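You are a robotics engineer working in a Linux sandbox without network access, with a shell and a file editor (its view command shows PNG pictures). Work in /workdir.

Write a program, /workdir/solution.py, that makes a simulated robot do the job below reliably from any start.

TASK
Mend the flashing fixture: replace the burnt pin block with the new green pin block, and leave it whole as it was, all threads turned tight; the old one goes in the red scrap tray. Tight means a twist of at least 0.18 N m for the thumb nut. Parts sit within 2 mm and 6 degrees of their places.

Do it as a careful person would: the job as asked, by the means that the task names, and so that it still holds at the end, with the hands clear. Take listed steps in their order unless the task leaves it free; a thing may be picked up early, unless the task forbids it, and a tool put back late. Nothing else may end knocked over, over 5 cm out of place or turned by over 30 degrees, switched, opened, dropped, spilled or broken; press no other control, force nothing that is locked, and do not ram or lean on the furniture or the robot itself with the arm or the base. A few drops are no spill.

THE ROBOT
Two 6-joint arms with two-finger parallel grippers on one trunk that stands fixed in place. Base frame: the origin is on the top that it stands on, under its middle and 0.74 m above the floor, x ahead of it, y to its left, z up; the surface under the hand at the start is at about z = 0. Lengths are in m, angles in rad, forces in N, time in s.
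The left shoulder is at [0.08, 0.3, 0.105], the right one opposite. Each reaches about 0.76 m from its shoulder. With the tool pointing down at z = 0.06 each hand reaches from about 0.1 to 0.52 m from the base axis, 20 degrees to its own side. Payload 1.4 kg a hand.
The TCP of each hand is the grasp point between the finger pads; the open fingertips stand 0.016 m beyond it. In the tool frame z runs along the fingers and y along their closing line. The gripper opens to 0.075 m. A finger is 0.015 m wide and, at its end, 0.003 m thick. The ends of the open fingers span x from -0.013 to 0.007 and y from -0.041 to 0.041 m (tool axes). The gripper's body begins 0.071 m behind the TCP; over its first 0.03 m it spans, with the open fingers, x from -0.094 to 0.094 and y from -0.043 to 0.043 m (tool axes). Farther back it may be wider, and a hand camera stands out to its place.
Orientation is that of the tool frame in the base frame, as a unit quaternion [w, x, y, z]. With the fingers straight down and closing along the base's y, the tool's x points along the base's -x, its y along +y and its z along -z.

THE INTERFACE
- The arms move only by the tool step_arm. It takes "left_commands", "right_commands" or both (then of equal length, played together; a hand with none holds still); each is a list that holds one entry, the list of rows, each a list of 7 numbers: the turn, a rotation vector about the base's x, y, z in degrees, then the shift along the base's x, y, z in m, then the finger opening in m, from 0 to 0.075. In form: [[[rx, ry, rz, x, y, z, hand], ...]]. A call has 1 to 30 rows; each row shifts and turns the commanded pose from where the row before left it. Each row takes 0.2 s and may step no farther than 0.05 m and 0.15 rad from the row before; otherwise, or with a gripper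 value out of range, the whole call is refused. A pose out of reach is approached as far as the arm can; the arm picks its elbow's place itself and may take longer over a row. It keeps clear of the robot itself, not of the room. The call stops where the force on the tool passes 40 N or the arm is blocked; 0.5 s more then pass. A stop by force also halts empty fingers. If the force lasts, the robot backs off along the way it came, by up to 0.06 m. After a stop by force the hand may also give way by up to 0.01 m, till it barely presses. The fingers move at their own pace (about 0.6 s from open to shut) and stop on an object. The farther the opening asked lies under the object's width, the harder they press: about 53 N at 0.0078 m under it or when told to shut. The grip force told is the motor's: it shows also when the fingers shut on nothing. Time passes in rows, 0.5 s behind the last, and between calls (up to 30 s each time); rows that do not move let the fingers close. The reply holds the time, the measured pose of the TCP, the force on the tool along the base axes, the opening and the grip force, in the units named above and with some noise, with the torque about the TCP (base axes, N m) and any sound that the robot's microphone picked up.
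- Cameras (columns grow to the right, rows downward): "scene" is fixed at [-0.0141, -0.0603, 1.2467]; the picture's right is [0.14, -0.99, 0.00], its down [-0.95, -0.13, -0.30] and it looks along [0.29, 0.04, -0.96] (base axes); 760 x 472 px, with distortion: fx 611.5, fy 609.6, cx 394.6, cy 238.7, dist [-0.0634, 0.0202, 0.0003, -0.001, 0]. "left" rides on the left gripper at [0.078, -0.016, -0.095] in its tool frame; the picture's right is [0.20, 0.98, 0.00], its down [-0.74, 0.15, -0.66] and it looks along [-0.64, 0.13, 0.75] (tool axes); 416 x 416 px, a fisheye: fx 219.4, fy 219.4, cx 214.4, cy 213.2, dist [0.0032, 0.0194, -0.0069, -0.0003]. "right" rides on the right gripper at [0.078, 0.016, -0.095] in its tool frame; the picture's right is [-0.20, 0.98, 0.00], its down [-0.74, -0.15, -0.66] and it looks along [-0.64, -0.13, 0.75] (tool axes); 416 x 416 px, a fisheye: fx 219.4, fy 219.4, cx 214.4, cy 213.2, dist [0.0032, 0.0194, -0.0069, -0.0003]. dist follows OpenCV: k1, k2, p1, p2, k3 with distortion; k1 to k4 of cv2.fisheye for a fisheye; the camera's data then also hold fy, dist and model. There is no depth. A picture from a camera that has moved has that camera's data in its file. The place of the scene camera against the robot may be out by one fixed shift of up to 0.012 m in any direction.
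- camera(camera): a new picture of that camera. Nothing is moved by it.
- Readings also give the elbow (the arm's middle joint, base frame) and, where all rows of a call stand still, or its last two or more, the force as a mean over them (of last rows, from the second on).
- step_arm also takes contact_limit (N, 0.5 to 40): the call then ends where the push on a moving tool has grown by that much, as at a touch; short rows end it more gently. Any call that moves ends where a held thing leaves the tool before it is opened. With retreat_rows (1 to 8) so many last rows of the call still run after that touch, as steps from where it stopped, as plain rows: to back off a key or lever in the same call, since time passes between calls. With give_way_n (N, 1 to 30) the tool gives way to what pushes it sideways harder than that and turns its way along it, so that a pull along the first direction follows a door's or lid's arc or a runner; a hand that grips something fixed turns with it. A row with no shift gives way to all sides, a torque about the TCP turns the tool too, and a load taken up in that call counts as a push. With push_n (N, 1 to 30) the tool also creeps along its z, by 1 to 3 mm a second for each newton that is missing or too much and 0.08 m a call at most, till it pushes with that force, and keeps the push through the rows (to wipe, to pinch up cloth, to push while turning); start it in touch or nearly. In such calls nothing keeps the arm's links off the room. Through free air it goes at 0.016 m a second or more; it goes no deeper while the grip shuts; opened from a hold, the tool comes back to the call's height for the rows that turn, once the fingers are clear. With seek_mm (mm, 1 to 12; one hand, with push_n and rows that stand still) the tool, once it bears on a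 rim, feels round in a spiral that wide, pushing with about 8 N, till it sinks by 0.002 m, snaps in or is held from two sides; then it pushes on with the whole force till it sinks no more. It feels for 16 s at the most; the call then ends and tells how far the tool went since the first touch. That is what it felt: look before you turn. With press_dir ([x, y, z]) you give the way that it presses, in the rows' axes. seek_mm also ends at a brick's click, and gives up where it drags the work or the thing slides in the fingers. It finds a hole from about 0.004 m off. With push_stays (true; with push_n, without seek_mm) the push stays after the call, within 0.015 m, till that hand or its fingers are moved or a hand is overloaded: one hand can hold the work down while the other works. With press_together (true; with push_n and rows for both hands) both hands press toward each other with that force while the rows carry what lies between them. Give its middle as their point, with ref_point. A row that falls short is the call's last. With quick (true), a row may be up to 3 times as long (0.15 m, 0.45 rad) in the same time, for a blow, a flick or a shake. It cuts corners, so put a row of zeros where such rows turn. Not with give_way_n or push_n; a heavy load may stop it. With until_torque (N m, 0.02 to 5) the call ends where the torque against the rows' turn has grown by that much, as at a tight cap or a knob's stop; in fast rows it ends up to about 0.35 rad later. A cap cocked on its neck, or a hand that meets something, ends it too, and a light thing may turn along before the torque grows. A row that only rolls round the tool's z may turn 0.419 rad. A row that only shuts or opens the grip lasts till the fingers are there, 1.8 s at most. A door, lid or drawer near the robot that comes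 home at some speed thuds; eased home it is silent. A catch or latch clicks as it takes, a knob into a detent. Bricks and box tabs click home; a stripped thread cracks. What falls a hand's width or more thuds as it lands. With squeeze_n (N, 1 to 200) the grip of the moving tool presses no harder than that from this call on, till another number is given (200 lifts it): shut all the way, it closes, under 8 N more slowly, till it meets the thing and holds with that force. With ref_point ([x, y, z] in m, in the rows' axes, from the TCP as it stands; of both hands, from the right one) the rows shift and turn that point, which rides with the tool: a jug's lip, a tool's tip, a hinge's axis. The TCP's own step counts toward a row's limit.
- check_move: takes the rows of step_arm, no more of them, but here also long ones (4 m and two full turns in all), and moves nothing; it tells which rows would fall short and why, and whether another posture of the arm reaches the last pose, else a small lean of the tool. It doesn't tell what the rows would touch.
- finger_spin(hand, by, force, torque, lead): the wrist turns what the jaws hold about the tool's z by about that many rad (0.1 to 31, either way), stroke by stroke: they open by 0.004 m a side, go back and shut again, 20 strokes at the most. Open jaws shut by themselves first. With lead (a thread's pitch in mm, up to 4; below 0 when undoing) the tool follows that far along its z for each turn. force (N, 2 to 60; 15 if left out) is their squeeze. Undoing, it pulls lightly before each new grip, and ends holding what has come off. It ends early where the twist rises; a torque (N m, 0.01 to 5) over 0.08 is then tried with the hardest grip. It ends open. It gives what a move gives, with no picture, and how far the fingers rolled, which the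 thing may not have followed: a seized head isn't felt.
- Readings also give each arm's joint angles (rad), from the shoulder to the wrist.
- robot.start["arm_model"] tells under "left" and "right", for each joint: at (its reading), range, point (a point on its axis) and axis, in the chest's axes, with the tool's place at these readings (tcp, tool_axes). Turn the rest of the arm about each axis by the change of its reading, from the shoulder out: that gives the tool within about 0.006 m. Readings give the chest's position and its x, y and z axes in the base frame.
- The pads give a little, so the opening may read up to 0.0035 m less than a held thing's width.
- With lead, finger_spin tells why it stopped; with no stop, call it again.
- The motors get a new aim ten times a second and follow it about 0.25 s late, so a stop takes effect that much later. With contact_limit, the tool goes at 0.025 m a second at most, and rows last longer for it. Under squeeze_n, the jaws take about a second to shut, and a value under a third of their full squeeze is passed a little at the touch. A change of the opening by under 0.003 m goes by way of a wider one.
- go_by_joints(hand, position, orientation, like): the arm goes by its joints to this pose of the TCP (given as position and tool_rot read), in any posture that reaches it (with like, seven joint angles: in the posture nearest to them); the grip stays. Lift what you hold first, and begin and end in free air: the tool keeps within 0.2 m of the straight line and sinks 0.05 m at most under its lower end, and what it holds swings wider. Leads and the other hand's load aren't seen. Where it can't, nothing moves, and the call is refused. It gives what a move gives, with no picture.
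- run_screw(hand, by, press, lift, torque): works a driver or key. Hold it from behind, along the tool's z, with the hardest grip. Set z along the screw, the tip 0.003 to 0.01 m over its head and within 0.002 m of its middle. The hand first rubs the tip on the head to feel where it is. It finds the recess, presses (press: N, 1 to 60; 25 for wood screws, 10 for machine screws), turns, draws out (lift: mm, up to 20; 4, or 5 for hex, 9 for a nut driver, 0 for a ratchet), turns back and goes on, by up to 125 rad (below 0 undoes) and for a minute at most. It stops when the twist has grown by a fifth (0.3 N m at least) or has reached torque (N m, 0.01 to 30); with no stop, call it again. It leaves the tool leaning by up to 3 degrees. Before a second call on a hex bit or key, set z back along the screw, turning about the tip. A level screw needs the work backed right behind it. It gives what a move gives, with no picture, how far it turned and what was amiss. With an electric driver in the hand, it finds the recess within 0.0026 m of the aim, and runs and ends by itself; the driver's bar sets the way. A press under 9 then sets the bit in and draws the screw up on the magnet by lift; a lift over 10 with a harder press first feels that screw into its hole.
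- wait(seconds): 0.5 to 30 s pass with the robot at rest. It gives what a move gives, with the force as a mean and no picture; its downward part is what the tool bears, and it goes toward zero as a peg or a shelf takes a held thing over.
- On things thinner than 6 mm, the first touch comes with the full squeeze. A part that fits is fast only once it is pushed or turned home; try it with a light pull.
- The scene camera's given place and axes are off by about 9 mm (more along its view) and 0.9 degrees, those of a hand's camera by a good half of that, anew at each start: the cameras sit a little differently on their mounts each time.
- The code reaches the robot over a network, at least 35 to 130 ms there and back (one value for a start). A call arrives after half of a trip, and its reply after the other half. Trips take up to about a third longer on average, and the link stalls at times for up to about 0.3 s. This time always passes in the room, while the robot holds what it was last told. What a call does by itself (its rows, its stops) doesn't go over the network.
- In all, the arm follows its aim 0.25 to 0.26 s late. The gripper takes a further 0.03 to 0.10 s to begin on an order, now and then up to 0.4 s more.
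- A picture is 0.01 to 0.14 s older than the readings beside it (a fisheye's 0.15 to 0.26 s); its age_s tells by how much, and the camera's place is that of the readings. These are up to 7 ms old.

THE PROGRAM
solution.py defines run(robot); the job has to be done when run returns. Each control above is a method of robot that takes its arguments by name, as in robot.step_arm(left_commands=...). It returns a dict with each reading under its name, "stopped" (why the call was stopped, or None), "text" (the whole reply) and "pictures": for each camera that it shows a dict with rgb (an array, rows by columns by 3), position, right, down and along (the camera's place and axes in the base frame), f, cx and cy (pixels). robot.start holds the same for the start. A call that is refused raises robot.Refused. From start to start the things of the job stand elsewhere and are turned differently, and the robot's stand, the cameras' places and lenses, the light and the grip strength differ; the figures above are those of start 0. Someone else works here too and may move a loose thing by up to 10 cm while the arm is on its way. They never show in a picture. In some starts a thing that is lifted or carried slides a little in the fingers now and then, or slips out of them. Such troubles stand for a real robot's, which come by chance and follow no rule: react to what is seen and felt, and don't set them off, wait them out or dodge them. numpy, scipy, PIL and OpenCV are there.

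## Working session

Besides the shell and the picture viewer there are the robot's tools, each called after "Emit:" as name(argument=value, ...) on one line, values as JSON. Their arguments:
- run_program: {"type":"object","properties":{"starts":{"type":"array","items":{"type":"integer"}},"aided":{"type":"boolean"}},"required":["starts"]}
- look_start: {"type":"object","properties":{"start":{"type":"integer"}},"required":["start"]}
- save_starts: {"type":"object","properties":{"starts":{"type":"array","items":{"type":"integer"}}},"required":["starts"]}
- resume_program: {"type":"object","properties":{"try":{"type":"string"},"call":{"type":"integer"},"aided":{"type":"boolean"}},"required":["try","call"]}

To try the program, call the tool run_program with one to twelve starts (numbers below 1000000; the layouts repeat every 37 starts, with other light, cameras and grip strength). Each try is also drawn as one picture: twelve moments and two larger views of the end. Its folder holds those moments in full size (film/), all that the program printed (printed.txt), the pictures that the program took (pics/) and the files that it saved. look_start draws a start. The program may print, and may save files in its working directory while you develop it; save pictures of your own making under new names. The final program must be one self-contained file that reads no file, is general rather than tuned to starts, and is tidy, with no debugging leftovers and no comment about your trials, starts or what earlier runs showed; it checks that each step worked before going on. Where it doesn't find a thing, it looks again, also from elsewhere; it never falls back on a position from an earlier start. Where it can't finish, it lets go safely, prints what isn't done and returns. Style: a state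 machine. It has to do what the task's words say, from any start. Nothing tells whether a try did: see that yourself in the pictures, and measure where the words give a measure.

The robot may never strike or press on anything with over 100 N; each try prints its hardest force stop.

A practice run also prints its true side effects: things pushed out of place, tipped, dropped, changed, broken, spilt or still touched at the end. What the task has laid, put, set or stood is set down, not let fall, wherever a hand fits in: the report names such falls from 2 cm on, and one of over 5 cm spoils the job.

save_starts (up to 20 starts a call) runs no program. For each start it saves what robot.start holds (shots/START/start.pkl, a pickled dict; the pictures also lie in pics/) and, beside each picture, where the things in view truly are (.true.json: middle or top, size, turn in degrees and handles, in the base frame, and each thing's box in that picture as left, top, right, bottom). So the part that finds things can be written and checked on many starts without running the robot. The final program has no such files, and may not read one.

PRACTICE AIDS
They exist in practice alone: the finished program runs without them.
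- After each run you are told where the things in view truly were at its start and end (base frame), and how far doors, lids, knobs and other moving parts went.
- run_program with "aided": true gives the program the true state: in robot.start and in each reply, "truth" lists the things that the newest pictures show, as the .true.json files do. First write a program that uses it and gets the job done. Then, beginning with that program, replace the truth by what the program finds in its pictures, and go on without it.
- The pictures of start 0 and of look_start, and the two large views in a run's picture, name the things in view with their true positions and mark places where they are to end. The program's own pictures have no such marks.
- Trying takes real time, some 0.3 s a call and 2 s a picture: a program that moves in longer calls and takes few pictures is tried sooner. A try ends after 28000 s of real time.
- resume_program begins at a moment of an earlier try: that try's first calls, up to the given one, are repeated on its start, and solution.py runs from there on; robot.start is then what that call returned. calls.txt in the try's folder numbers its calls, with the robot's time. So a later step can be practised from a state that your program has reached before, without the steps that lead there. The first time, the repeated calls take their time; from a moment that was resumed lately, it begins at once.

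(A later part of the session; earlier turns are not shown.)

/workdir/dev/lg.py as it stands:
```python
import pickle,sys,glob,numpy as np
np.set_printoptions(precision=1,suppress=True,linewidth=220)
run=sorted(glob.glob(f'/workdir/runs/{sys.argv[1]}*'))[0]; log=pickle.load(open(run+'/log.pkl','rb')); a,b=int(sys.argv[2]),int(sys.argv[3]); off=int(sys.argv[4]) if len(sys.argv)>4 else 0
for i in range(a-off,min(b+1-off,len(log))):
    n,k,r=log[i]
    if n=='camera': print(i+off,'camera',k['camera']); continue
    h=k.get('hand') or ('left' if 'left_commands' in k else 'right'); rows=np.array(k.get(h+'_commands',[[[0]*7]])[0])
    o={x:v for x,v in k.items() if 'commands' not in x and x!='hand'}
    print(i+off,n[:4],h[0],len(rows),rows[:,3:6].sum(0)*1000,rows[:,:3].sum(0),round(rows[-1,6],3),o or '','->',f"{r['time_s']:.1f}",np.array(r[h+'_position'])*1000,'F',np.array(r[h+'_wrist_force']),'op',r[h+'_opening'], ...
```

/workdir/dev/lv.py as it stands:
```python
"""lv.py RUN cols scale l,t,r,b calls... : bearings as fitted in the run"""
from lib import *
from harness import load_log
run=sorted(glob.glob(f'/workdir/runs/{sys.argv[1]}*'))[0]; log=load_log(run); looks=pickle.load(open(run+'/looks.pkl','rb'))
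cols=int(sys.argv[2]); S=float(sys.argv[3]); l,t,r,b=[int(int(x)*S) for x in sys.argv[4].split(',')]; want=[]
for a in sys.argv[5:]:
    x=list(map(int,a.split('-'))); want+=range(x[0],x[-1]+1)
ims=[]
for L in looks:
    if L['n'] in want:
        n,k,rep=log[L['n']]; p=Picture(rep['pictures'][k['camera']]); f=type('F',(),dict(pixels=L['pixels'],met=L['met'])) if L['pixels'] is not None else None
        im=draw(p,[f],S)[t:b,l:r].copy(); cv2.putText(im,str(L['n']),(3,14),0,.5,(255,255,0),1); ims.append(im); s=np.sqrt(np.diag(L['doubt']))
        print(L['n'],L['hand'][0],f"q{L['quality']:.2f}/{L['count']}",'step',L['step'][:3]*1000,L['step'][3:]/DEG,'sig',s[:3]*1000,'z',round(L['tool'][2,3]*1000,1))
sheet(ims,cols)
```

Emit:
run_program(starts=[13,14,15,16,17,18,19,20,21,22,23,24], aided=true)

```text
start 13: the program ran to its end; ended at 634 s after 422 calls; force stops 0; side effects: none; picture: runs/018_start13/film.png
truly, at the start (base frame, m): green pin block middle [0.249, 0.211, 0.009], turned -135.0 degrees; nest plate middle [0.35, 0.04, 0.037], turned -90.0 degrees; reference board middle [0.35, 0.04, 0.041], turned -90.0 degrees; red bridge middle [0.35, 0.04, 0.05], turned -90.0 degrees; thumb nut middle [0.35, 0.096, 0.066], turned -90.0 degrees; thumb nut middle [0.35, -0.016, 0.066], turned -90.0 degrees; red scrap tray top [0.298, -0.176, 0.004], turned -59.0 degrees; white plug middle [0.401, 0.295, 0.005], turned -90.0 degrees; white plug middle [0.401, 0.341, 0.005], turned -90.0 degrees; blue plug middle [0.398, 0.395, 0.005], turned -90.0 degrees; white lead middle [0.279, 0.318, 0.002]; blue plug middle [0.397, 0.441, 0.005], turned -90.0 degrees; red scrap tray middle [0.298, -0.176, 0.014], turned -59.0 degrees; blue lead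 middle [0.279, 0.418, 0.002]; docked watch head middle [0.519, 0.47, 0.051], turned -20.0 degrees; red plug middle [0.398, 0.495, 0.005], turned -90.0 degrees
truly, at the end (base frame, m): green pin block middle [0.35, 0.04, 0.027], turned -90.0 degrees; nest plate middle [0.35, 0.04, 0.037], turned -90.0 degrees; reference board middle [0.31, 0.175, 0.004], turned -90.0 degrees; red bridge middle [0.183, 0.035, 0.01], turned -91.0 degrees; thumb nut middle [0.366, 0.186, 0.007], turned 95.0 degrees; thumb nut middle [0.282, -0.074, 0.007], turned 57.0 degrees; burnt pin block middle [0.299, -0.176, 0.013], turned -150.0 degrees; red scrap tray top [0.298, -0.176, 0.004], turned -59.0 degrees; white lead middle [0.279, 0.318, 0.002]; white plug middle [0.401, 0.295, 0.005], turned -90.0 degrees; red scrap tray middle [0.298, -0.176, 0.014], turned -59.0 degrees; blue plug middle [0.398, 0.395, 0.005], turned -90.0 degrees; blue plug middle [0.397, 0.441, 0.005], turned -90.0 degrees; red plug middle [0.398, 0.495, 0.005], turned -90.0 degrees; red lead middle [0.279, 0.518, 0.002]; fixture leaflet middle [0.61, 0.002, 0.133], turned -86.0 degrees
grasp, reference board: the fingers have missed it
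grasp, reference board: the fingers have missed it
grasp, reference board: the fingers have missed it
grasp, reference board: the fingers have missed it
grasp, reference board: the fingers have missed it

start 14: the program ran to its end; ended at 648 s after 417 calls; force stops 0; side effects: none; picture: runs/018_start14/film.png
truly, at the start (base frame, m): green pin block middle [0.367, -0.055, 0.009], turned 164.0 degrees; nest plate middle [0.3, 0.04, 0.037], turned -90.0 degrees; reference board middle [0.3, 0.04, 0.041], turned -90.0 degrees; red bridge middle [0.3, 0.04, 0.05], turned -90.0 degrees; thumb nut middle [0.3, 0.096, 0.066], turned -90.0 degrees; thumb nut middle [0.3, -0.016, 0.066], turned -90.0 degrees; red scrap tray top [0.258, -0.158, 0.004], turned -100.0 degrees; white plug middle [0.351, 0.295, 0.005], turned -90.0 degrees; white plug middle [0.351, 0.341, 0.005], turned -90.0 degrees; blue plug middle [0.348, 0.395, 0.005], turned -90.0 degrees; blue plug middle [0.347, 0.441, 0.005], turned -90.0 degrees; docked watch head middle [0.469, 0.47, 0.051], turned -20.0 degrees; white lead middle [0.229, 0.318, 0.002]; red scrap tray middle [0.258, -0.158, 0.014], turned -100.0 degrees; red plug middle [0.348, 0.495, 0.005], turned -90.0 degrees; blue lead middle [0.229, 0.418, 0.002]
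truly, at the end (base frame, m): green pin block middle [0.3, 0.04, 0.027], turned -90.0 degrees; nest plate middle [0.3, 0.04, 0.037], turned -90.0 degrees; reference board middle [0.332, 0.049, 0.035], turned -79.0 degrees; red bridge middle [0.3, 0.186, 0.01], turned 0.0 degrees; thumb nut middle [0.187, -0.069, 0.007], turned -109.0 degrees; thumb nut middle [0.189, 0.155, 0.007], turned 82.0 degrees; burnt pin block middle [0.26, -0.159, 0.013], turned 20.0 degrees; red scrap tray top [0.258, -0.158, 0.004], turned -100.0 degrees; red scrap tray middle [0.258, -0.158, 0.014], turned -100.0 degrees; fixture leaflet middle [0.55, 0.031, 0.133], turned -92.0 degrees; white plug middle [0.351, 0.295, 0.005], turned -90.0 degrees; white lead middle [0.229, 0.318, 0.002]; white plug middle [0.351, 0.341, 0.005], turned -90.0 degrees; blue plug middle [0.348, 0.395, 0.005], turned -90.0 degrees; blue lead middle [0.229, 0.418, 0.002]; blue plug middle [0.347, 0.441, 0.005], turned -90.0 degrees
verify, reference board: it does not sit in its place
verify, reference board: it does not sit in its place
grasp, reference board: the fingers have missed it
pick, reference board: the left hand is held off its place
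grasp, reference board: the fingers have missed it

start 15: the program ran to its end; ended at 1027 s after 615 calls; force stops 0; side effects: none; picture: runs/018_start15/film.png
truly, at the start (base frame, m): green pin block middle [0.334, 0.152, 0.009], turned -129.0 degrees; nest plate middle [0.35, -0.01, 0.037], turned -90.0 degrees; reference board middle [0.35, -0.01, 0.041], turned -90.0 degrees; red bridge middle [0.35, -0.01, 0.05], turned -90.0 degrees; thumb nut middle [0.35, 0.046, 0.066], turned -90.0 degrees; thumb nut middle [0.35, -0.066, 0.066], turned -90.0 degrees; red scrap tray top [0.374, -0.182, 0.004], turned -89.0 degrees; white plug middle [0.401, 0.291, 0.005], turned -90.0 degrees; white plug middle [0.401, 0.245, 0.005], turned -90.0 degrees; blue plug middle [0.398, 0.345, 0.005], turned -90.0 degrees; blue plug middle [0.397, 0.391, 0.005], turned -90.0 degrees; red scrap tray middle [0.374, -0.182, 0.014], turned -89.0 degrees; white lead middle [0.279, 0.268, 0.002]; blue lead middle [0.279, 0.368, 0.002]; docked watch head middle [0.519, 0.42, 0.051], turned -20.0 degrees; red plug middle [0.398, 0.445, 0.005], turned -90.0 degrees
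truly, at the end (base frame, m): green pin block middle [0.35, -0.01, 0.027], turned -90.0 degrees; nest plate middle [0.35, -0.01, 0.037], turned -90.0 degrees; reference board middle [0.351, -0.011, 0.041], turned -90.0 degrees; red bridge middle [0.35, -0.01, 0.05], turned -90.0 degrees; thumb nut middle [0.35, 0.046, 0.066], turned -103.0 degrees; thumb nut middle [0.35, -0.066, 0.066], turned 67.0 degrees; burnt pin block middle [0.373, -0.181, 0.013], turned 121.0 degrees; red scrap tray top [0.374, -0.182, 0.004], turned -89.0 degrees; white plug middle [0.401, 0.291, 0.005], turned -90.0 degrees; white plug middle [0.401, 0.245, 0.005], turned -90.0 degrees; blue plug middle [0.397, 0.391, 0.005], turned -90.0 degrees; white lead middle [0.279, 0.268, 0.002]; red scrap tray middle [0.374, -0.182, 0.014], turned -89.0 degrees; blue lead middle [0.279, 0.368, 0.002]; red plug middle [0.398, 0.445, 0.005], turned -90.0 degrees; docked watch head middle [0.519, 0.42, 0.051], turned -20.0 degrees
verify, reference board: it does not sit in its place
Done: the green pin block is fitted, both nuts are tight and the burnt block is in the tray.

start 16: the program ran to its end; ended at 1012 s after 581 calls; force stops 0; side effects: none; picture: runs/018_start16/film.png
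truly, at the start (base frame, m): green pin block middle [0.308, 0.113, 0.009], turned 103.0 degrees; nest plate middle [0.3, -0.06, 0.037], turned -90.0 degrees; reference board middle [0.3, -0.06, 0.041], turned -90.0 degrees; red bridge middle [0.3, -0.06, 0.05], turned -90.0 degrees; thumb nut middle [0.3, -0.004, 0.066], turned -90.0 degrees; thumb nut middle [0.3, -0.116, 0.066], turned -90.0 degrees; red scrap tray top [0.29, -0.233, 0.004], turned -91.0 degrees; docked watch head middle [0.469, 0.37, 0.051], turned -20.0 degrees; blue plug middle [0.348, 0.295, 0.005], turned -90.0 degrees; blue plug middle [0.347, 0.341, 0.005], turned -90.0 degrees; white plug middle [0.351, 0.241, 0.005], turned -90.0 degrees; white plug middle [0.351, 0.195, 0.005], turned -90.0 degrees; red plug middle [0.348, 0.395, 0.005], turned -90.0 degrees; red scrap tray middle [0.29, -0.233, 0.014], turned -91.0 degrees; docked watch head middle [0.469, 0.462, 0.051], turned -20.0 degrees; red plug middle [0.347, 0.441, 0.005], turned -90.0 degrees
truly, at the end (base frame, m): green pin block middle [0.3, -0.06, 0.027], turned -90.0 degrees; nest plate middle [0.3, -0.06, 0.037], turned -90.0 degrees; reference board middle [0.301, -0.06, 0.041], turned -88.0 degrees; red bridge middle [0.3, -0.06, 0.05], turned -90.0 degrees; thumb nut middle [0.3, -0.004, 0.066], turned -118.0 degrees; thumb nut middle [0.3, -0.116, 0.066], turned 145.0 degrees; burnt pin block middle [0.292, -0.236, 0.013], turned 119.0 degrees; red scrap tray top [0.29, -0.233, 0.004], turned -91.0 degrees; blue plug middle [0.348, 0.295, 0.005], turned -90.0 degrees; blue plug middle [0.347, 0.341, 0.005], turned -90.0 degrees; white plug middle [0.351, 0.241, 0.005], turned -90.0 degrees; red scrap tray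 middle [0.29, -0.233, 0.014], turned -91.0 degrees; white plug middle [0.351, 0.195, 0.005], turned -90.0 degrees; docked watch head middle [0.469, 0.462, 0.051], turned -20.0 degrees; blue lead middle [0.229, 0.318, 0.002]; fixture leaflet middle [0.533, -0.123, 0.133], turned -97.0 degrees
park, left thumb nut: it slipped out of the fingers
grasp, left thumb nut: it does not come away
verify, reference board: it does not sit in its place
Done: the green pin block is fitted, both nuts are tight and the burnt block is in the tray.

start 17: the program ran to its end; ended at 503 s after 281 calls; force stops 0; side effects: none; picture: runs/018_start17/film.png
truly, at the start (base frame, m): green pin block middle [0.173, 0.227, 0.009], turned 19.0 degrees; nest plate middle [0.3, 0.04, 0.037], turned -90.0 degrees; reference board middle [0.3, 0.04, 0.041], turned -90.0 degrees; red bridge middle [0.3, 0.04, 0.05], turned -90.0 degrees; thumb nut middle [0.3, 0.096, 0.066], turned -90.0 degrees; thumb nut middle [0.3, -0.016, 0.066], turned -90.0 degrees; burnt pin block middle [0.3, 0.04, 0.027], turned -90.0 degrees; red scrap tray top [0.321, -0.166, 0.004], turned -120.0 degrees; white plug middle [0.351, 0.295, 0.005], turned -90.0 degrees; white plug middle [0.351, 0.341, 0.005], turned -90.0 degrees; blue plug middle [0.348, 0.395, 0.005], turned -90.0 degrees; blue plug middle [0.347, 0.441, 0.005], turned -90.0 degrees; red scrap tray middle [0.321, -0.166, 0.014], turned -120.0 degrees; docked watch head middle [0.469, 0.47, 0.051], turned -20.0 degrees; white lead middle [0.229, 0.318, 0.002]; red plug middle [0.348, 0.495, 0.005], turned -90.0 degrees
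truly, at the end (base frame, m): green pin block middle [0.3, 0.043, 0.03], turned -89.0 degrees; nest plate middle [0.106, 0.015, 0.003], turned -91.0 degrees; reference board middle [0.239, -0.087, 0.004], turned -91.0 degrees; red bridge middle [0.297, 0.181, 0.01], turned 0.0 degrees; thumb nut middle [0.184, 0.151, 0.007], turned -76.0 degrees; burnt pin block middle [0.322, -0.166, 0.013], turned 29.0 degrees; red scrap tray top [0.321, -0.166, 0.004], turned -120.0 degrees; red scrap tray middle [0.321, -0.166, 0.014], turned -120.0 degrees; fixture leaflet middle [0.567, -0.056, 0.133], turned -79.0 degrees; white lead middle [0.229, 0.318, 0.002]; white plug middle [0.351, 0.295, 0.005], turned -90.0 degrees; white plug middle [0.351, 0.341, 0.005], turned -90.0 degrees; blue lead middle [0.229, 0.418, 0.002]
pick, nest plate: the left arm did not get through: out of reach
pick, nest plate: the left arm did not get through: out of reach
pick, nest plate: the left arm did not get through: out of reach
pick, nest plate: the left arm did not get through: out of reach
pick, nest plate: the left arm did not get through: out of reach

start 18: the program ran to its end; ended at 1018 s after 612 calls; force stops 0; side effects: none; picture: runs/018_start18/film.png
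truly, at the start (base frame, m): green pin block middle [0.372, 0.149, 0.009], turned 109.0 degrees; nest plate middle [0.35, -0.01, 0.037], turned -90.0 degrees; reference board middle [0.35, -0.01, 0.041], turned -90.0 degrees; red bridge middle [0.35, -0.01, 0.05], turned -90.0 degrees; thumb nut middle [0.35, 0.046, 0.066], turned -90.0 degrees; thumb nut middle [0.35, -0.066, 0.066], turned -90.0 degrees; red scrap tray top [0.41, -0.192, 0.004], turned -74.0 degrees; white plug middle [0.401, 0.291, 0.005], turned -90.0 degrees; blue plug middle [0.398, 0.345, 0.005], turned -90.0 degrees; white plug middle [0.401, 0.245, 0.005], turned -90.0 degrees; blue plug middle [0.397, 0.391, 0.005], turned -90.0 degrees; red scrap tray middle [0.41, -0.192, 0.014], turned -74.0 degrees; white lead middle [0.279, 0.268, 0.002]; blue lead middle [0.279, 0.368, 0.002]; red plug middle [0.398, 0.445, 0.005], turned -90.0 degrees; red plug middle [0.397, 0.491, 0.005], turned -90.0 degrees
truly, at the end (base frame, m): nest plate middle [0.35, -0.01, 0.037], turned -90.0 degrees; reference board middle [0.35, -0.01, 0.041], turned -89.0 degrees; red bridge middle [0.35, -0.01, 0.05], turned -90.0 degrees; thumb nut middle [0.35, 0.046, 0.066], turned 18.0 degrees; thumb nut middle [0.35, -0.066, 0.066], turned -143.0 degrees; burnt pin block middle [0.41, -0.196, 0.013], turned 106.0 degrees; red scrap tray top [0.41, -0.192, 0.004], turned -74.0 degrees; white plug middle [0.401, 0.291, 0.005], turned -90.0 degrees; blue plug middle [0.398, 0.345, 0.005], turned -90.0 degrees; white plug middle [0.401, 0.245, 0.005], turned -90.0 degrees; blue plug middle [0.397, 0.391, 0.005], turned -90.0 degrees; red scrap tray middle [0.41, -0.192, 0.014], turned -74.0 degrees; white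 lead middle [0.279, 0.268, 0.002]; blue lead middle [0.279, 0.368, 0.002]; red plug middle [0.397, 0.491, 0.005], turned -90.0 degrees; red lead middle [0.279, 0.468, 0.002]
verify, reference board: it does not sit in its place
Done: the green pin block is fitted, both nuts are tight and the burnt block is in the tray.

start 19: the program ran to its end; ended at 969 s after 550 calls; force stops 0; side effects: none; picture: runs/018_start19/film.png
truly, at the start (base frame, m): green pin block middle [0.154, 0.09, 0.009], turned -65.0 degrees; nest plate middle [0.3, 0.04, 0.037], turned -90.0 degrees; reference board middle [0.3, 0.04, 0.041], turned -90.0 degrees; red bridge middle [0.3, 0.04, 0.05], turned -90.0 degrees; thumb nut middle [0.3, 0.096, 0.066], turned -90.0 degrees; thumb nut middle [0.3, -0.016, 0.066], turned -90.0 degrees; burnt pin block middle [0.3, 0.04, 0.027], turned -90.0 degrees; red scrap tray top [0.312, -0.167, 0.004], turned -90.0 degrees; white plug middle [0.351, 0.295, 0.005], turned -90.0 degrees; white plug middle [0.351, 0.341, 0.005], turned -90.0 degrees; blue plug middle [0.348, 0.395, 0.005], turned -90.0 degrees; red scrap tray middle [0.312, -0.167, 0.014], turned -90.0 degrees; blue plug middle [0.347, 0.441, 0.005], turned -90.0 degrees; docked watch head middle [0.469, 0.47, 0.051], turned -20.0 degrees; white lead middle [0.229, 0.318, 0.002]; red plug middle [0.348, 0.495, 0.005], turned -90.0 degrees
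truly, at the end (base frame, m): green pin block middle [0.3, 0.04, 0.027], turned -90.0 degrees; nest plate middle [0.3, 0.04, 0.037], turned -90.0 degrees; reference board middle [0.301, 0.04, 0.041], turned -88.0 degrees; red bridge middle [0.3, 0.04, 0.05], turned -90.0 degrees; thumb nut middle [0.3, 0.096, 0.066], turned -13.0 degrees; thumb nut middle [0.3, -0.016, 0.066], turned -80.0 degrees; burnt pin block middle [0.314, -0.169, 0.013], turned 30.0 degrees; red scrap tray top [0.312, -0.167, 0.004], turned -90.0 degrees; white plug middle [0.351, 0.295, 0.005], turned -90.0 degrees; white plug middle [0.351, 0.341, 0.005], turned -90.0 degrees; blue plug middle [0.348, 0.395, 0.005], turned -90.0 degrees; blue plug middle [0.347, 0.441, 0.005], turned -90.0 degrees; red scrap tray middle [0.312, -0.167, 0.014], turned -90.0 degrees; white lead middle [0.229, 0.318, 0.002]; blue lead middle [0.229, 0.418, 0.002]; fixture leaflet middle [0.557, -0.051, 0.133], turned -75.0 degrees
seat, nest plate: it stays 0.0231 m above its place
Done: the green pin block is fitted, both nuts are tight and the burnt block is in the tray.

start 20: the program ran to its end; ended at 896 s after 496 calls; force stops 0; side effects: none; picture: runs/018_start20/film.png
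truly, at the start (base frame, m): green pin block middle [0.358, 0.212, 0.009], turned -161.0 degrees; nest plate middle [0.35, 0.04, 0.037], turned -90.0 degrees; reference board middle [0.35, 0.04, 0.041], turned -90.0 degrees; red bridge middle [0.35, 0.04, 0.05], turned -90.0 degrees; thumb nut middle [0.35, 0.096, 0.066], turned -90.0 degrees; thumb nut middle [0.35, -0.016, 0.066], turned -90.0 degrees; red scrap tray top [0.436, -0.168, 0.004], turned -118.0 degrees; white plug middle [0.401, 0.295, 0.005], turned -90.0 degrees; white plug middle [0.401, 0.341, 0.005], turned -90.0 degrees; blue plug middle [0.398, 0.395, 0.005], turned -90.0 degrees; white lead middle [0.279, 0.318, 0.002]; red scrap tray middle [0.436, -0.168, 0.014], turned -118.0 degrees; blue plug middle [0.397, 0.441, 0.005], turned -90.0 degrees; blue lead middle [0.279, 0.418, 0.002]; docked watch head middle [0.519, 0.47, 0.051], turned -20.0 degrees; red plug middle [0.398, 0.495, 0.005], turned -90.0 degrees
truly, at the end (base frame, m): green pin block middle [0.35, 0.04, 0.027], turned -90.0 degrees; nest plate middle [0.35, 0.04, 0.037], turned -90.0 degrees; reference board middle [0.351, 0.041, 0.041], turned -89.0 degrees; red bridge middle [0.35, 0.04, 0.05], turned -90.0 degrees; thumb nut middle [0.35, 0.096, 0.066], turned -64.0 degrees; thumb nut middle [0.35, -0.016, 0.066], turned -149.0 degrees; burnt pin block middle [0.438, -0.167, 0.013], turned 32.0 degrees; red scrap tray top [0.436, -0.168, 0.004], turned -118.0 degrees; white plug middle [0.401, 0.295, 0.005], turned -90.0 degrees; white plug middle [0.401, 0.341, 0.005], turned -90.0 degrees; blue plug middle [0.398, 0.395, 0.005], turned -90.0 degrees; white lead middle [0.279, 0.318, 0.002]; red scrap tray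 middle [0.436, -0.168, 0.014], turned -118.0 degrees; blue plug middle [0.397, 0.441, 0.005], turned -90.0 degrees; blue lead middle [0.279, 0.418, 0.002]; red plug middle [0.397, 0.541, 0.005], turned -90.0 degrees
Done: the green pin block is fitted, both nuts are tight and the burnt block is in the tray.

start 21: the program ran to its end; ended at 935 s after 519 calls; force stops 0; side effects: none; picture: runs/018_start21/film.png
truly, at the start (base frame, m): green pin block middle [0.42, -0.108, 0.009], turned 40.0 degrees; nest plate middle [0.3, -0.01, 0.037], turned -90.0 degrees; reference board middle [0.3, -0.01, 0.041], turned -90.0 degrees; red bridge middle [0.3, -0.01, 0.05], turned -90.0 degrees; thumb nut middle [0.3, 0.046, 0.066], turned -90.0 degrees; thumb nut middle [0.3, -0.066, 0.066], turned -90.0 degrees; red scrap tray top [0.345, -0.241, 0.004], turned -90.0 degrees; white plug middle [0.351, 0.291, 0.005], turned -90.0 degrees; blue plug middle [0.348, 0.345, 0.005], turned -90.0 degrees; white plug middle [0.351, 0.245, 0.005], turned -90.0 degrees; red scrap tray middle [0.345, -0.241, 0.014], turned -90.0 degrees; docked watch head middle [0.469, 0.42, 0.051], turned -20.0 degrees; blue plug middle [0.347, 0.391, 0.005], turned -90.0 degrees; red plug middle [0.348, 0.445, 0.005], turned -90.0 degrees; white lead middle [0.229, 0.268, 0.002]; blue lead middle [0.229, 0.368, 0.002]
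truly, at the end (base frame, m): nest plate middle [0.3, -0.01, 0.037], turned -90.0 degrees; reference board middle [0.3, -0.01, 0.041], turned -90.0 degrees; red bridge middle [0.3, -0.01, 0.05], turned -90.0 degrees; thumb nut middle [0.3, 0.046, 0.066], turned 80.0 degrees; thumb nut middle [0.3, -0.066, 0.066], turned -8.0 degrees; burnt pin block middle [0.346, -0.241, 0.013], turned -1.0 degrees; red scrap tray top [0.345, -0.241, 0.004], turned -90.0 degrees; white plug middle [0.351, 0.245, 0.005], turned -90.0 degrees; red scrap tray middle [0.345, -0.241, 0.014], turned -90.0 degrees; white lead middle [0.229, 0.268, 0.002]; blue lead middle [0.229, 0.368, 0.002]; red lead middle [0.229, 0.468, 0.002]; fixture leaflet middle [0.603, -0.108, 0.133], turned -95.0 degrees; wiring chart middle [0.637, 0.518, 0.144], turned -90.0 degrees
the reference board does not show clearly in the fingers
Done: the green pin block is fitted, both nuts are tight and the burnt block is in the tray.

start 22: the program ran to its end; ended at 956 s after 554 calls; force stops 0; side effects: none; picture: runs/018_start22/film.png
truly, at the start (base frame, m): green pin block middle [0.361, 0.174, 0.009], turned 103.0 degrees; nest plate middle [0.3, 0.04, 0.037], turned -90.0 degrees; reference board middle [0.3, 0.04, 0.041], turned -90.0 degrees; red bridge middle [0.3, 0.04, 0.05], turned -90.0 degrees; thumb nut middle [0.3, 0.096, 0.066], turned -90.0 degrees; thumb nut middle [0.3, -0.016, 0.066], turned -90.0 degrees; burnt pin block middle [0.3, 0.04, 0.027], turned -90.0 degrees; red scrap tray top [0.288, -0.173, 0.004], turned -86.0 degrees; white plug middle [0.351, 0.295, 0.005], turned -90.0 degrees; white plug middle [0.351, 0.341, 0.005], turned -90.0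 degrees; blue plug middle [0.348, 0.395, 0.005], turned -90.0 degrees; blue plug middle [0.347, 0.441, 0.005], turned -90.0 degrees; docked watch head middle [0.469, 0.47, 0.051], turned -20.0 degrees; red scrap tray middle [0.288, -0.173, 0.014], turned -86.0 degrees; white lead middle [0.229, 0.318, 0.002]; red plug middle [0.348, 0.495, 0.005], turned -90.0 degrees
truly, at the end (base frame, m): green pin block middle [0.3, 0.04, 0.027], turned -91.0 degrees; nest plate middle [0.3, 0.04, 0.037], turned -90.0 degrees; reference board middle [0.3, 0.04, 0.041], turned -90.0 degrees; red bridge middle [0.3, 0.04, 0.05], turned -90.0 degrees; thumb nut middle [0.3, 0.096, 0.066], turned -98.0 degrees; thumb nut middle [0.3, -0.016, 0.066], turned -110.0 degrees; burnt pin block middle [0.285, -0.173, 0.013], turned 34.0 degrees; red scrap tray top [0.288, -0.173, 0.004], turned -86.0 degrees; white plug middle [0.351, 0.295, 0.005], turned -90.0 degrees; white plug middle [0.351, 0.341, 0.005], turned -90.0 degrees; blue plug middle [0.348, 0.395, 0.005], turned -90.0 degrees; docked watch head middle [0.469, 0.47, 0.051], turned -20.0 degrees; blue plug middle [0.347, 0.441, 0.005], turned -90.0 degrees; red scrap tray middle [0.288, -0.173, 0.014], turned -86.0 degrees; white lead middle [0.229, 0.318, 0.002]; red plug middle [0.348, 0.495, 0.005], turned -90.0 degrees
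Done: the green pin block is fitted, both nuts are tight and the burnt block is in the tray.

start 23: the program ran to its end; ended at 857 s after 493 calls; force stops 0; side effects: none; picture: runs/018_start23/film.png
truly, at the start (base frame, m): green pin block middle [0.385, 0.045, 0.009], turned 153.0 degrees; nest plate middle [0.3, 0.04, 0.037], turned -90.0 degrees; reference board middle [0.3, 0.04, 0.041], turned -90.0 degrees; red bridge middle [0.3, 0.04, 0.05], turned -90.0 degrees; thumb nut middle [0.3, 0.096, 0.066], turned -90.0 degrees; thumb nut middle [0.3, -0.016, 0.066], turned -90.0 degrees; burnt pin block middle [0.3, 0.04, 0.027], turned -90.0 degrees; red scrap tray top [0.287, -0.167, 0.004], turned -121.0 degrees; white plug middle [0.351, 0.295, 0.005], turned -90.0 degrees; white plug middle [0.351, 0.341, 0.005], turned -90.0 degrees; blue plug middle [0.348, 0.395, 0.005], turned -90.0 degrees; blue plug middle [0.347, 0.441, 0.005], turned -90.0 degrees; docked watch head middle [0.469, 0.47, 0.051], turned -20.0 degrees; red scrap tray middle [0.287, -0.167, 0.014], turned -121.0 degrees; white lead middle [0.229, 0.318, 0.002]; red plug middle [0.348, 0.495, 0.005], turned -90.0 degrees
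truly, at the end (base frame, m): green pin block middle [0.3, 0.04, 0.027], turned -90.0 degrees; nest plate middle [0.3, 0.04, 0.037], turned -90.0 degrees; reference board middle [0.3, 0.04, 0.041], turned -85.0 degrees; red bridge middle [0.3, 0.04, 0.05], turned -90.0 degrees; thumb nut middle [0.3, 0.096, 0.066], turned -97.0 degrees; thumb nut middle [0.3, -0.016, 0.066], turned -73.0 degrees; burnt pin block middle [0.288, -0.165, 0.013], turned -152.0 degrees; red scrap tray top [0.287, -0.167, 0.004], turned -121.0 degrees; white plug middle [0.351, 0.295, 0.005], turned -90.0 degrees; white plug middle [0.351, 0.341, 0.005], turned -90.0 degrees; red scrap tray middle [0.287, -0.167, 0.014], turned -121.0 degrees; white lead middle [0.229, 0.318, 0.002]; blue lead middle [0.229, 0.418, 0.002]; fixture leaflet middle [0.567, -0.055, 0.133], turned -82.0 degrees; red lead middle [0.229, 0.518, 0.002]; wiring chart middle [0.637, 0.568, 0.144], turned -90.0 degrees
Done: the green pin block is fitted, both nuts are tight and the burnt block is in the tray.

start 24: the program ran to its end; ended at 515 s after 290 calls; force stops 1, the hardest at 40 N; side effects: none; picture: runs/018_start24/film.png
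truly, at the start (base frame, m): green pin block middle [0.26, -0.153, 0.009], turned 73.0 degrees; nest plate middle [0.35, -0.06, 0.037], turned -90.0 degrees; reference board middle [0.35, -0.06, 0.041], turned -90.0 degrees; red bridge middle [0.35, -0.06, 0.05], turned -90.0 degrees; thumb nut middle [0.35, -0.004, 0.066], turned -90.0 degrees; thumb nut middle [0.35, -0.116, 0.066], turned -90.0 degrees; burnt pin block middle [0.35, -0.06, 0.027], turned -90.0 degrees; red scrap tray top [0.375, -0.287, 0.004], turned -81.0 degrees; blue plug middle [0.398, 0.295, 0.005], turned -90.0 degrees; blue plug middle [0.397, 0.341, 0.005], turned -90.0 degrees; red scrap tray middle [0.375, -0.287, 0.014], turned -81.0 degrees; white plug middle [0.401, 0.241, 0.005], turned -90.0 degrees; red plug middle [0.398, 0.395, 0.005], turned -90.0 degrees; white plug middle [0.401, 0.195, 0.005], turned -90.0 degrees; docked watch head middle [0.519, 0.37, 0.051], turned -20.0 degrees; blue lead middle [0.279, 0.318, 0.002]
truly, at the end (base frame, m): green pin block middle [0.35, -0.06, 0.027], turned -90.0 degrees; nest plate middle [0.274, -0.025, 0.003], turned -89.0 degrees; reference board middle [0.316, 0.079, 0.004], turned -90.0 degrees; red bridge middle [0.175, -0.064, 0.01], turned -90.0 degrees; thumb nut middle [0.317, -0.188, 0.007], turned 30.0 degrees; thumb nut middle [0.384, 0.073, 0.007], turned 105.0 degrees; burnt pin block middle [0.375, -0.288, 0.013], turned 99.0 degrees; red scrap tray top [0.375, -0.287, 0.004], turned -81.0 degrees; blue plug middle [0.398, 0.295, 0.005], turned -90.0 degrees; white plug middle [0.401, 0.241, 0.005], turned -90.0 degrees; white plug middle [0.401, 0.195, 0.005], turned -90.0 degrees; blue lead middle [0.279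, 0.318, 0.002]; white lead middle [0.279, 0.218, 0.002]; docked watch head middle [0.519, 0.37, 0.051], turned -20.0 degrees; red scrap tray middle [0.375, -0.287, 0.014], turned -81.0 degrees; fixture leaflet middle [0.65, -0.124, 0.133], turned -85.0 degrees
unscrew, left thumb nut: the right arm did not get through: stopped in row 15 (right hand): the force on the tseat, nest plate: it slipped out of the fingers
choose, nest plate: no hand can take the nest plate to where it has to go
choose, nest plate: no hand can take the nest plate to where it has to go
choose, nest plate: no hand can take the nest plate to where it has to go
```

```bash
cd /workdir; for s in 13 14; do echo == $s; grep -n "" runs/018_start$s/trace.txt | sed -n '/seat . nest plate/,$p' | cut -d: -f2- | cut -c1-140 | head -48; done
```

```text
== 13
[273] seat l nest plate 491s/56s [350.0, 40.0, 37.0] y-90.0 t0
    [298] seat off [-0.42  0.12  0.01] [-0.06 -0.    0.09] q1.00 True
[296] verify l nest plate 492s/5s [350.0, 40.0, 37.0] y-90.0 t0
    [316] lower True z-expected 5.9 xy [0.03 1.81]
[298] pick l reference board 516s/37s [310.0, 175.0, 4.0] y-90.0 t0
grasp, reference board: the fingers have missed it
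[321] grasp l reference board 522s/8s [310.0, 175.0, 4.0] y-90.0 t0
[323] recover l reference board 525s/4s [310.0, 175.0, 4.0] y-90.0 t0
[325] check l reference board 525s/2s [310.0, 175.0, 4.0] y-90.0 t0
    [342] lower True z-expected 7.0 xy [1.69 1.3 ]
[326] pick l reference board 543s/29s [310.0, 175.0, 4.0] y-90.0 t0
grasp, reference board: the fingers have missed it
[345] grasp l reference board 549s/7s [310.0, 175.0, 4.0] y-90.0 t0
[347] recover l reference board 552s/4s [310.0, 175.0, 4.0] y-90.0 t0
[349] check l reference board 552s/2s [310.0, 175.0, 4.0] y-90.0 t0
    [368] lower True z-expected 6.8 xy [-0.9  -1.53]
[350] pick l reference board 572s/28s [310.0, 175.0, 4.0] y-90.0 t0
grasp, reference board: the fingers have missed it
[371] grasp l reference board 578s/6s [310.0, 175.0, 4.0] y-90.0 t0
[373] recover l reference board 581s/4s [310.0, 175.0, 4.0] y-90.0 t0
[375] check l reference board 581s/2s [310.0, 175.0, 4.0] y-90.0 t0
    [392] lower True z-expected 6.7 xy [0.65 2.83]
[376] pick l reference board 602s/30s [310.0, 175.0, 4.0] y-90.0 t0
grasp, reference board: the fingers have missed it
[397] grasp l reference board 607s/7s [310.0, 175.0, 4.0] y-90.0 t0
[399] recover l reference board 610s/3s [310.0, 175.0, 4.0] y-90.0 t0
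[401] check l reference board 610s/2s [310.0, 175.0, 4.0] y-90.0 t0
    [417] lower True z-expected 7.9 xy [-0.47 -1.44]
[402] pick l reference board 628s/27s [310.0, 175.0, 4.0] y-90.0 t0
grasp, reference board: the fingers have missed it
[420] grasp l reference board 634s/7s [310.0, 175.0, 4.0] y-90.0 t0
== 14
[258] seat l nest plate 484s/57s [300.0, 40.0, 37.0] y-90.0 t0
    [281] seat off [-0.21  0.32  0.12] [-0.06 -0.06 -0.11] q1.00 True
[279] verify l nest plate 486s/4s [300.0, 40.0, 37.0] y-90.0 t0
    [297] lower True z-expected 0.1 xy [0.75 1.43]
[281] pick l reference board 507s/32s [131.0, 46.0, 4.0] y-89.0 t0
[300] grasp l reference board 512s/10s [132.0, 45.0, 15.0] y-91.0 t0
    [325] lower True z-expected -2.1 xy [-1.26  0.47]
[303] seat l reference board 540s/61s [301.0, 40.0, 41.0] y-90.0 t2
    [330] seat off [1.6  0.15 0.01] [ 0.   -0.   -0.43] q0.94 False
    [332] seat off [1.65 0.08 0.01] [-0.01 -0.01 -0.19] q0.96 False
verify, reference board: it does not sit in its place
[328] verify l reference board 543s/8s [301.0, 40.0, 41.0] y-90.0 t3
[332] recover l reference board 545s/2s [301.0, 40.0, 41.0] y-90.0 t3
[333] check l reference board 545s/2s [301.0, 40.0, 41.0] y-90.0 t3
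    [347] lower True z-expected -0.5 xy [-0.21  0.55]
[334] pick l reference board 559s/23s [301.0, 40.0, 41.0] y-91.0 t3
[348] grasp l reference board 562s/8s [305.0, 38.0, 50.0] y-93.0 t4
    [365] lower True z-expected -2.4 xy [-0.88  1.31]
[351] seat l reference board 582s/43s [305.0, 40.0, 42.0] y-90.0 t0
    [370] seat off [4.11 0.22 0.01] [ 0.    0.   -0.73] q0.75 False
    [372] seat off [4.07 0.29 0.01] [-0.    0.01 -0.48] q0.79 False
verify, reference board: it does not sit in its place
[368] verify l reference board 586s/10s [305.0, 40.0, 42.0] y-90.0 t4
[372] recover l reference board 588s/2s [305.0, 40.0, 42.0] y-90.0 t4
[373] check l reference board 588s/2s [305.0, 40.0, 42.0] y-90.0 t4
[374] pick l reference board 597s/16s [305.0, 40.0, 42.0] y-90.0 t5
grasp, reference board: the fingers have missed it
[383] grasp l reference board 609s/21s [311.0, 43.0, 52.0] y-67.0 t88
[391] recover l reference board 611s/4s [311.0, 43.0, 52.0] y-67.0 t88
[393] check l reference board 611s/2s [311.0, 43.0, 52.0] y-67.0 t88
pick, reference board: the left hand is held off its place
[394] pick l reference board 616s/14s [317.0, 47.0, 50.0] y-68.0 t60
[398] recover l reference board 623s/8s [332.0, 49.0, 35.0] y-79.0 t68
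[400] check l reference board 623s/2s [332.0, 49.0, 35.0] y-79.0 t68
    [414] lower True z-expected -1.2 xy [ 0.55 -0.03]
[401] pick l reference board 644s/43s [332.0, 49.0, 35.0] y-79.0 t68
grasp, reference board: the fingers have missed it
[415] grasp l reference board 648s/5s [332.0, 49.0, 35.0] y-79.0 t68
```

```bash
cd /workdir; for s in 17; do echo == $s; sed -n '/check . burnt/,$p' runs/018_start$s/trace.txt | cut -c1-140 | head -28; done; echo == 24;  cut -c1-200 runs/018_start24/trace.txt | grep -v '^    .*lower' | sed -n '4,14p;/verify . green/,$p'
```

```text
== 17
[204] check r burnt pin block 393s/2s [322.0, -166.0, 13.0] y29.0 t0
[206] pick l green pin block 404s/6s [173.0, 227.0, 9.0] y19.0 t0
[208] pick l green pin block 415s/21s [173.0, 227.0, 9.0] y19.0 t0
[221] grasp l green pin block 419s/8s [176.0, 226.0, 20.0] y19.0 t1
    [248] lower True z-expected 2.2 xy [-0.93  1.47]
    [254] lower True z-expected 0.3 xy [1.24 0.22]
[224] seat l green pin block 472s/112s [300.0, 43.0, 30.0] y-89.0 t7
    [258] seat off [-0.32  1.03 -0.  ] [-0.   -0.01  0.95] q0.71 True
[256] verify l green pin block 473s/4s [300.0, 43.0, 30.0] y-89.0 t7
[258] pick l nest plate 476s/8s [106.0, 15.0, 3.0] y-91.0 t0
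pick, nest plate: the left arm did not get through: out of reach
[260] pick l nest plate 480s/4s [106.0, 15.0, 3.0] y-91.0 t0
[261] recover l nest plate 483s/3s [106.0, 15.0, 3.0] y-91.0 t0
[263] check l nest plate 483s/2s [106.0, 15.0, 3.0] y-91.0 t0
pick, nest plate: the left arm did not get through: out of reach
[264] pick l nest plate 485s/2s [106.0, 15.0, 3.0] y-91.0 t0
[265] recover l nest plate 488s/4s [106.0, 15.0, 3.0] y-91.0 t0
[267] check l nest plate 488s/2s [106.0, 15.0, 3.0] y-91.0 t0
pick, nest plate: the left arm did not get through: out of reach
[268] pick l nest plate 489s/2s [106.0, 15.0, 3.0] y-91.0 t0
[269] recover l nest plate 492s/5s [106.0, 15.0, 3.0] y-91.0 t0
[271] check l nest plate 492s/2s [106.0, 15.0, 3.0] y-91.0 t0
pick, nest plate: the left arm did not get through: out of reach
[272] pick l nest plate 496s/7s [106.0, 15.0, 3.0] y-91.0 t0
[275] recover l nest plate 499s/4s [106.0, 15.0, 3.0] y-91.0 t0
[277] check l nest plate 499s/2s [106.0, 15.0, 3.0] y-91.0 t0
pick, nest plate: the left arm did not get through: out of reach
[278] pick l nest plate 503s/6s [106.0, 15.0, 3.0] y-91.0 t0
== 24
[16] unscrew r right thumb nut 131s/190s [350.0, -4.0, 66.0] y-90.0 t0 [350.0, -116.0, 72.0] y-96.0 t0
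    nut 65.3/65.0
[57] unscrew r right thumb nut 141s/19s [350.0, -4.0, 66.0] y-90.0 t0 [354.0, -113.0, 84.0] y102.0 t1
[62] park r right thumb nut 159s/36s [350.0, -4.0, 66.0] y-90.0 t0 [384.0, 73.0, 7.0] y105.0 t0
[69] check r right thumb nut 159s/2s [350.0, -4.0, 66.0] y-90.0 t0 [384.0, 73.0, 7.0] y105.0 t0
unscrew, left thumb nut: the right arm did not get through: stopped in row 15 (right hand): the force on the tool passed its limit at 40 N (the readings are from after the stop); the commanded pose is
[70] unscrew r left thumb nut 164s/6s [350.0, -4.0, 66.0] y-90.0 t0 [384.0, 73.0, 7.0] y105.0 t0
[71] recover r left thumb nut 167s/4s [350.0, -4.0, 66.0] y-90.0 t0 [384.0, 73.0, 7.0] y105.0 t0
[73] unscrew r left thumb nut 275s/205s [350.0, -4.0, 72.0] y-170.0 t0 [384.0, 73.0, 7.0] y105.0 t0
    nut 65.0/65.0
[124] unscrew r left thumb nut 285s/18s [353.0, -1.0, 86.0] y28.0 t2 [384.0, 73.0, 7.0] y105.0 t0
[264] verify r green pin block 483s/4s [350.0, -60.0, 27.0] y-90.0 t0
[266] pick r nest plate 500s/28s [247.0, -20.0, 3.0] y-90.0 t0
[279] grasp r nest plate 504s/9s [248.0, -18.0, 12.0] y-90.0 t0
seat, nest plate: it slipped out of the fingers
[282] seat r nest plate 507s/6s [274.0, -25.0, 3.0] y-89.0 t0
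[283] recover r nest plate 510s/4s [274.0, -25.0, 3.0] y-89.0 t0
[285] check r nest plate 510s/3s [274.0, -25.0, 3.0] y-89.0 t0
choose, nest plate: no hand can take the nest plate to where it has to go
[286] recover r nest plate 513s/3s [274.0, -25.0, 3.0] y-89.0 t0
[287] check r nest plate 513s/2s [274.0, -25.0, 3.0] y-89.0 t0
choose, nest plate: no hand can take the nest plate to where it has to go
[288] recover r nest plate 515s/2s [274.0, -25.0, 3.0] y-89.0 t0
[289] check r nest plate 515s/2s [274.0, -25.0, 3.0] y-89.0 t0
choose, nest plate: no hand can take the nest plate to where it has to go
```

```bash
cd /workdir/dev; python3 lg.py 018_start13 298 323 | cut -c1-170; python3 lv.py 018_start13 4 1 0,0,416,416 298-321
```

```text
298 camera left
299 step l 13 [-42.6 135.6 -15.5] [-0.1 -0.4  0.2] 0.05  -> 496.0 [303.8 170.7  66.2] F [ 0.  -0.6  0.2] op 0.0502   
300 camera left
301 step l 7 [  2.6  -1.4 -36. ] [ 0. -0. -0.] 0.05  -> 498.2 [306.9 168.6  30.6] F [-0.4  0.1  0.2] op 0.0502   
302 camera left
303 step l 1 [-0.4 -0.2 -1.1] [-0.2 -0.2 -0.8] 0.05  -> 499.4 [306.1 169.4  28.7] F [ 0.8 -0.4 -0.4] op 0.0502   
304 step l 1 [ 0.2 -0.7  0.2] [-0.1 -0.3 -0.5] 0.05  -> 500.2 [306.5 167.9  27.9] F [ 2.8 -0.6 -0.3] op 0.0502   
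305 step l 1 [-0.1  0.3  0.8] [ 0.  -0.1 -0.2] 0.05  -> 500.9 [307.1 168.5  28.2] F [ 0.5 -1.1 -0.7] op 0.0502   
306 step l 1 [-0.5 -0.1  0.6] [0.1 0.  0.2] 0.05  -> 501.7 [307.1 168.4  28.6] F [ 2.1 -0.3 -0.7] op 0.0502   
307 step l 3 [ 0.1 -0.  -8.3] [-0. -0. -0.] 0.05  -> 502.8 [305.4 169.   22.9] F [-0.7  1.3  6.6] op 0.0499   
308 camera left
309 step l 1 [ 0.1 -0.8 -1.5] [ 0.  -0.1 -0.1] 0.05  -> 504.1 [305.3 168.6  22.7] F [-1.3  2.7  8.7] op 0.0499   
310 step l 1 [ 0.2 -0.5 -1.4] [ 0.  -0.  -0.1] 0.05  -> 504.8 [305.4 168.7  22.5] F [-3.1  2.6 10.5] op 0.0499   
311 step l 1 [ 0.1 -0.6 -1.2] [ 0.  -0.  -0.1] 0.05  -> 505.6 [305.3 168.7  22.1] F [-1.6  3.5 13.9] op 0.0499   
312 step l 1 [ 0.2 -0.6 -0.9] [-0.3  0.3 -0.1] 0.05  -> 506.3 [305.5 169.   21.7] F [-6.1  5.8 15.7] op 0.0497   
313 step l 7 [  0.1  -0.  -10.7] [-0.  0. -0.] 0.05 {'contact_limit': 4} -> 507.6 [305.7 169.5  23. ] F [-1.7  1.8  3.5] op 0.0499 stopped in row 3 (left hand): the force
314 step l 8 [  0.   -1.7 -13. ] [-0.2  0.4 -0.3] 0.05 {'contact_limit': 7} -> 508.8 [305.7 169.7  23.3] F [-1.   0.7  1.4] op 0.0502 stopped in row 3 (left hand): the fo
315 step l 8 [  0.   -1.9 -13.3] [-0.2  0.4 -0.3] 0.05 {'contact_limit': 10} -> 510.2 [305.7 169.6  23.4] F [-1.2  0.8  3.7] op 0.0499 stopped in row 4 (left hand): the f
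316 step l 8 [  0.   -1.8 -13.4] [-0.3  0.3 -0.3] 0.05 {'contact_limit': 13} -> 511.8 [305.6 169.7  23.4] F [-1.9  1.   3.5] op 0.0499 stopped in row 5 (left hand): the f
317 step l 2 [-0.  -1.8  4.6] [-0.4  0.2 -0.3] 0.05  -> 512.8 [306.5 167.2  27.1] F [-1.6  0.  -1.7] op 0.0502   
318 step l 1 [-0.7  0.5  0.6] [ 0.3 -0.1 -0.2] 0.05  -> 513.6 [304.9 168.1  26.5] F [ 1.7 -0.2  0.3] op 0.0502   
319 step l 1 [ 0.5 -0.1  1. ] [ 0.1 -0.2  0.1] 0.05  -> 514.4 [304.7 168.1  26.9] F [ 1.   0.7 -1.3] op 0.0502   
320 step l 1 [ 0.6 -0.1  0.7] [ 0.1 -0.2  0.1] 0.05  -> 515.1 [304.8 167.5  27.4] F [ 0.2 -0.3 -0.8] op 0.0502   
321 step l 1 [0.5 0.3 0.4] [ 0.1 -0.1  0.1] 0.05  -> 515.9 [305.1 167.2  27.8] F [ 0.1  0.2 -0.7] op 0.0502   
322 step l 6 [0. 0. 0.] [0. 0. 0.] 0.0 {'squeeze_n': 20} -> 520.4 [307.1 166.8  29.6] F [-0.2  0.6 -0.3] op 0.0   
323 step l 3 [0. 0. 0.] [0. 0. 0.] 0.05  -> 522.0 [307.3 166.9  29.6] F [-0.2  0.3  0.2] op 0.0499   
298 l q0.96/188 step [ 0.31 -0.31 -1.12] [-0.14 -0.11  0.06] sig [0.61 0.35 0.33] z 77.1
300 l q0.95/212 step [-1.12  0.17  1.2 ] [ 0.06  0.02 -0.25] sig [0.66 0.88 0.92] z 67.6
300 l q0.99/80 step [-0.09  0.19 -0.04] [-0.07 -0.03  0.01] sig [0.43 0.43 0.78] z 67.6
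302 l q0.83/116 step [1.54 0.2  0.68] [-0.05  0.2  -0.  ] sig [0.5  0.86 0.81] z 32.7
302 l q0.97/80 step [-0.11  0.35 -0.06] [-0.16 -0.04  0.02] sig [0.26 0.36 0.7 ] z 32.7
308 l q0.85/95 step [0.62 0.13 0.07] [-0.    0.04  0.1 ] sig [0.5  0.74 0.8 ] z 25.0
308 l q0.95/80 step [-0.07  0.2  -0.11] [-0.12 -0.02  0.01] sig [0.24 0.38 0.69] z 24.9
```

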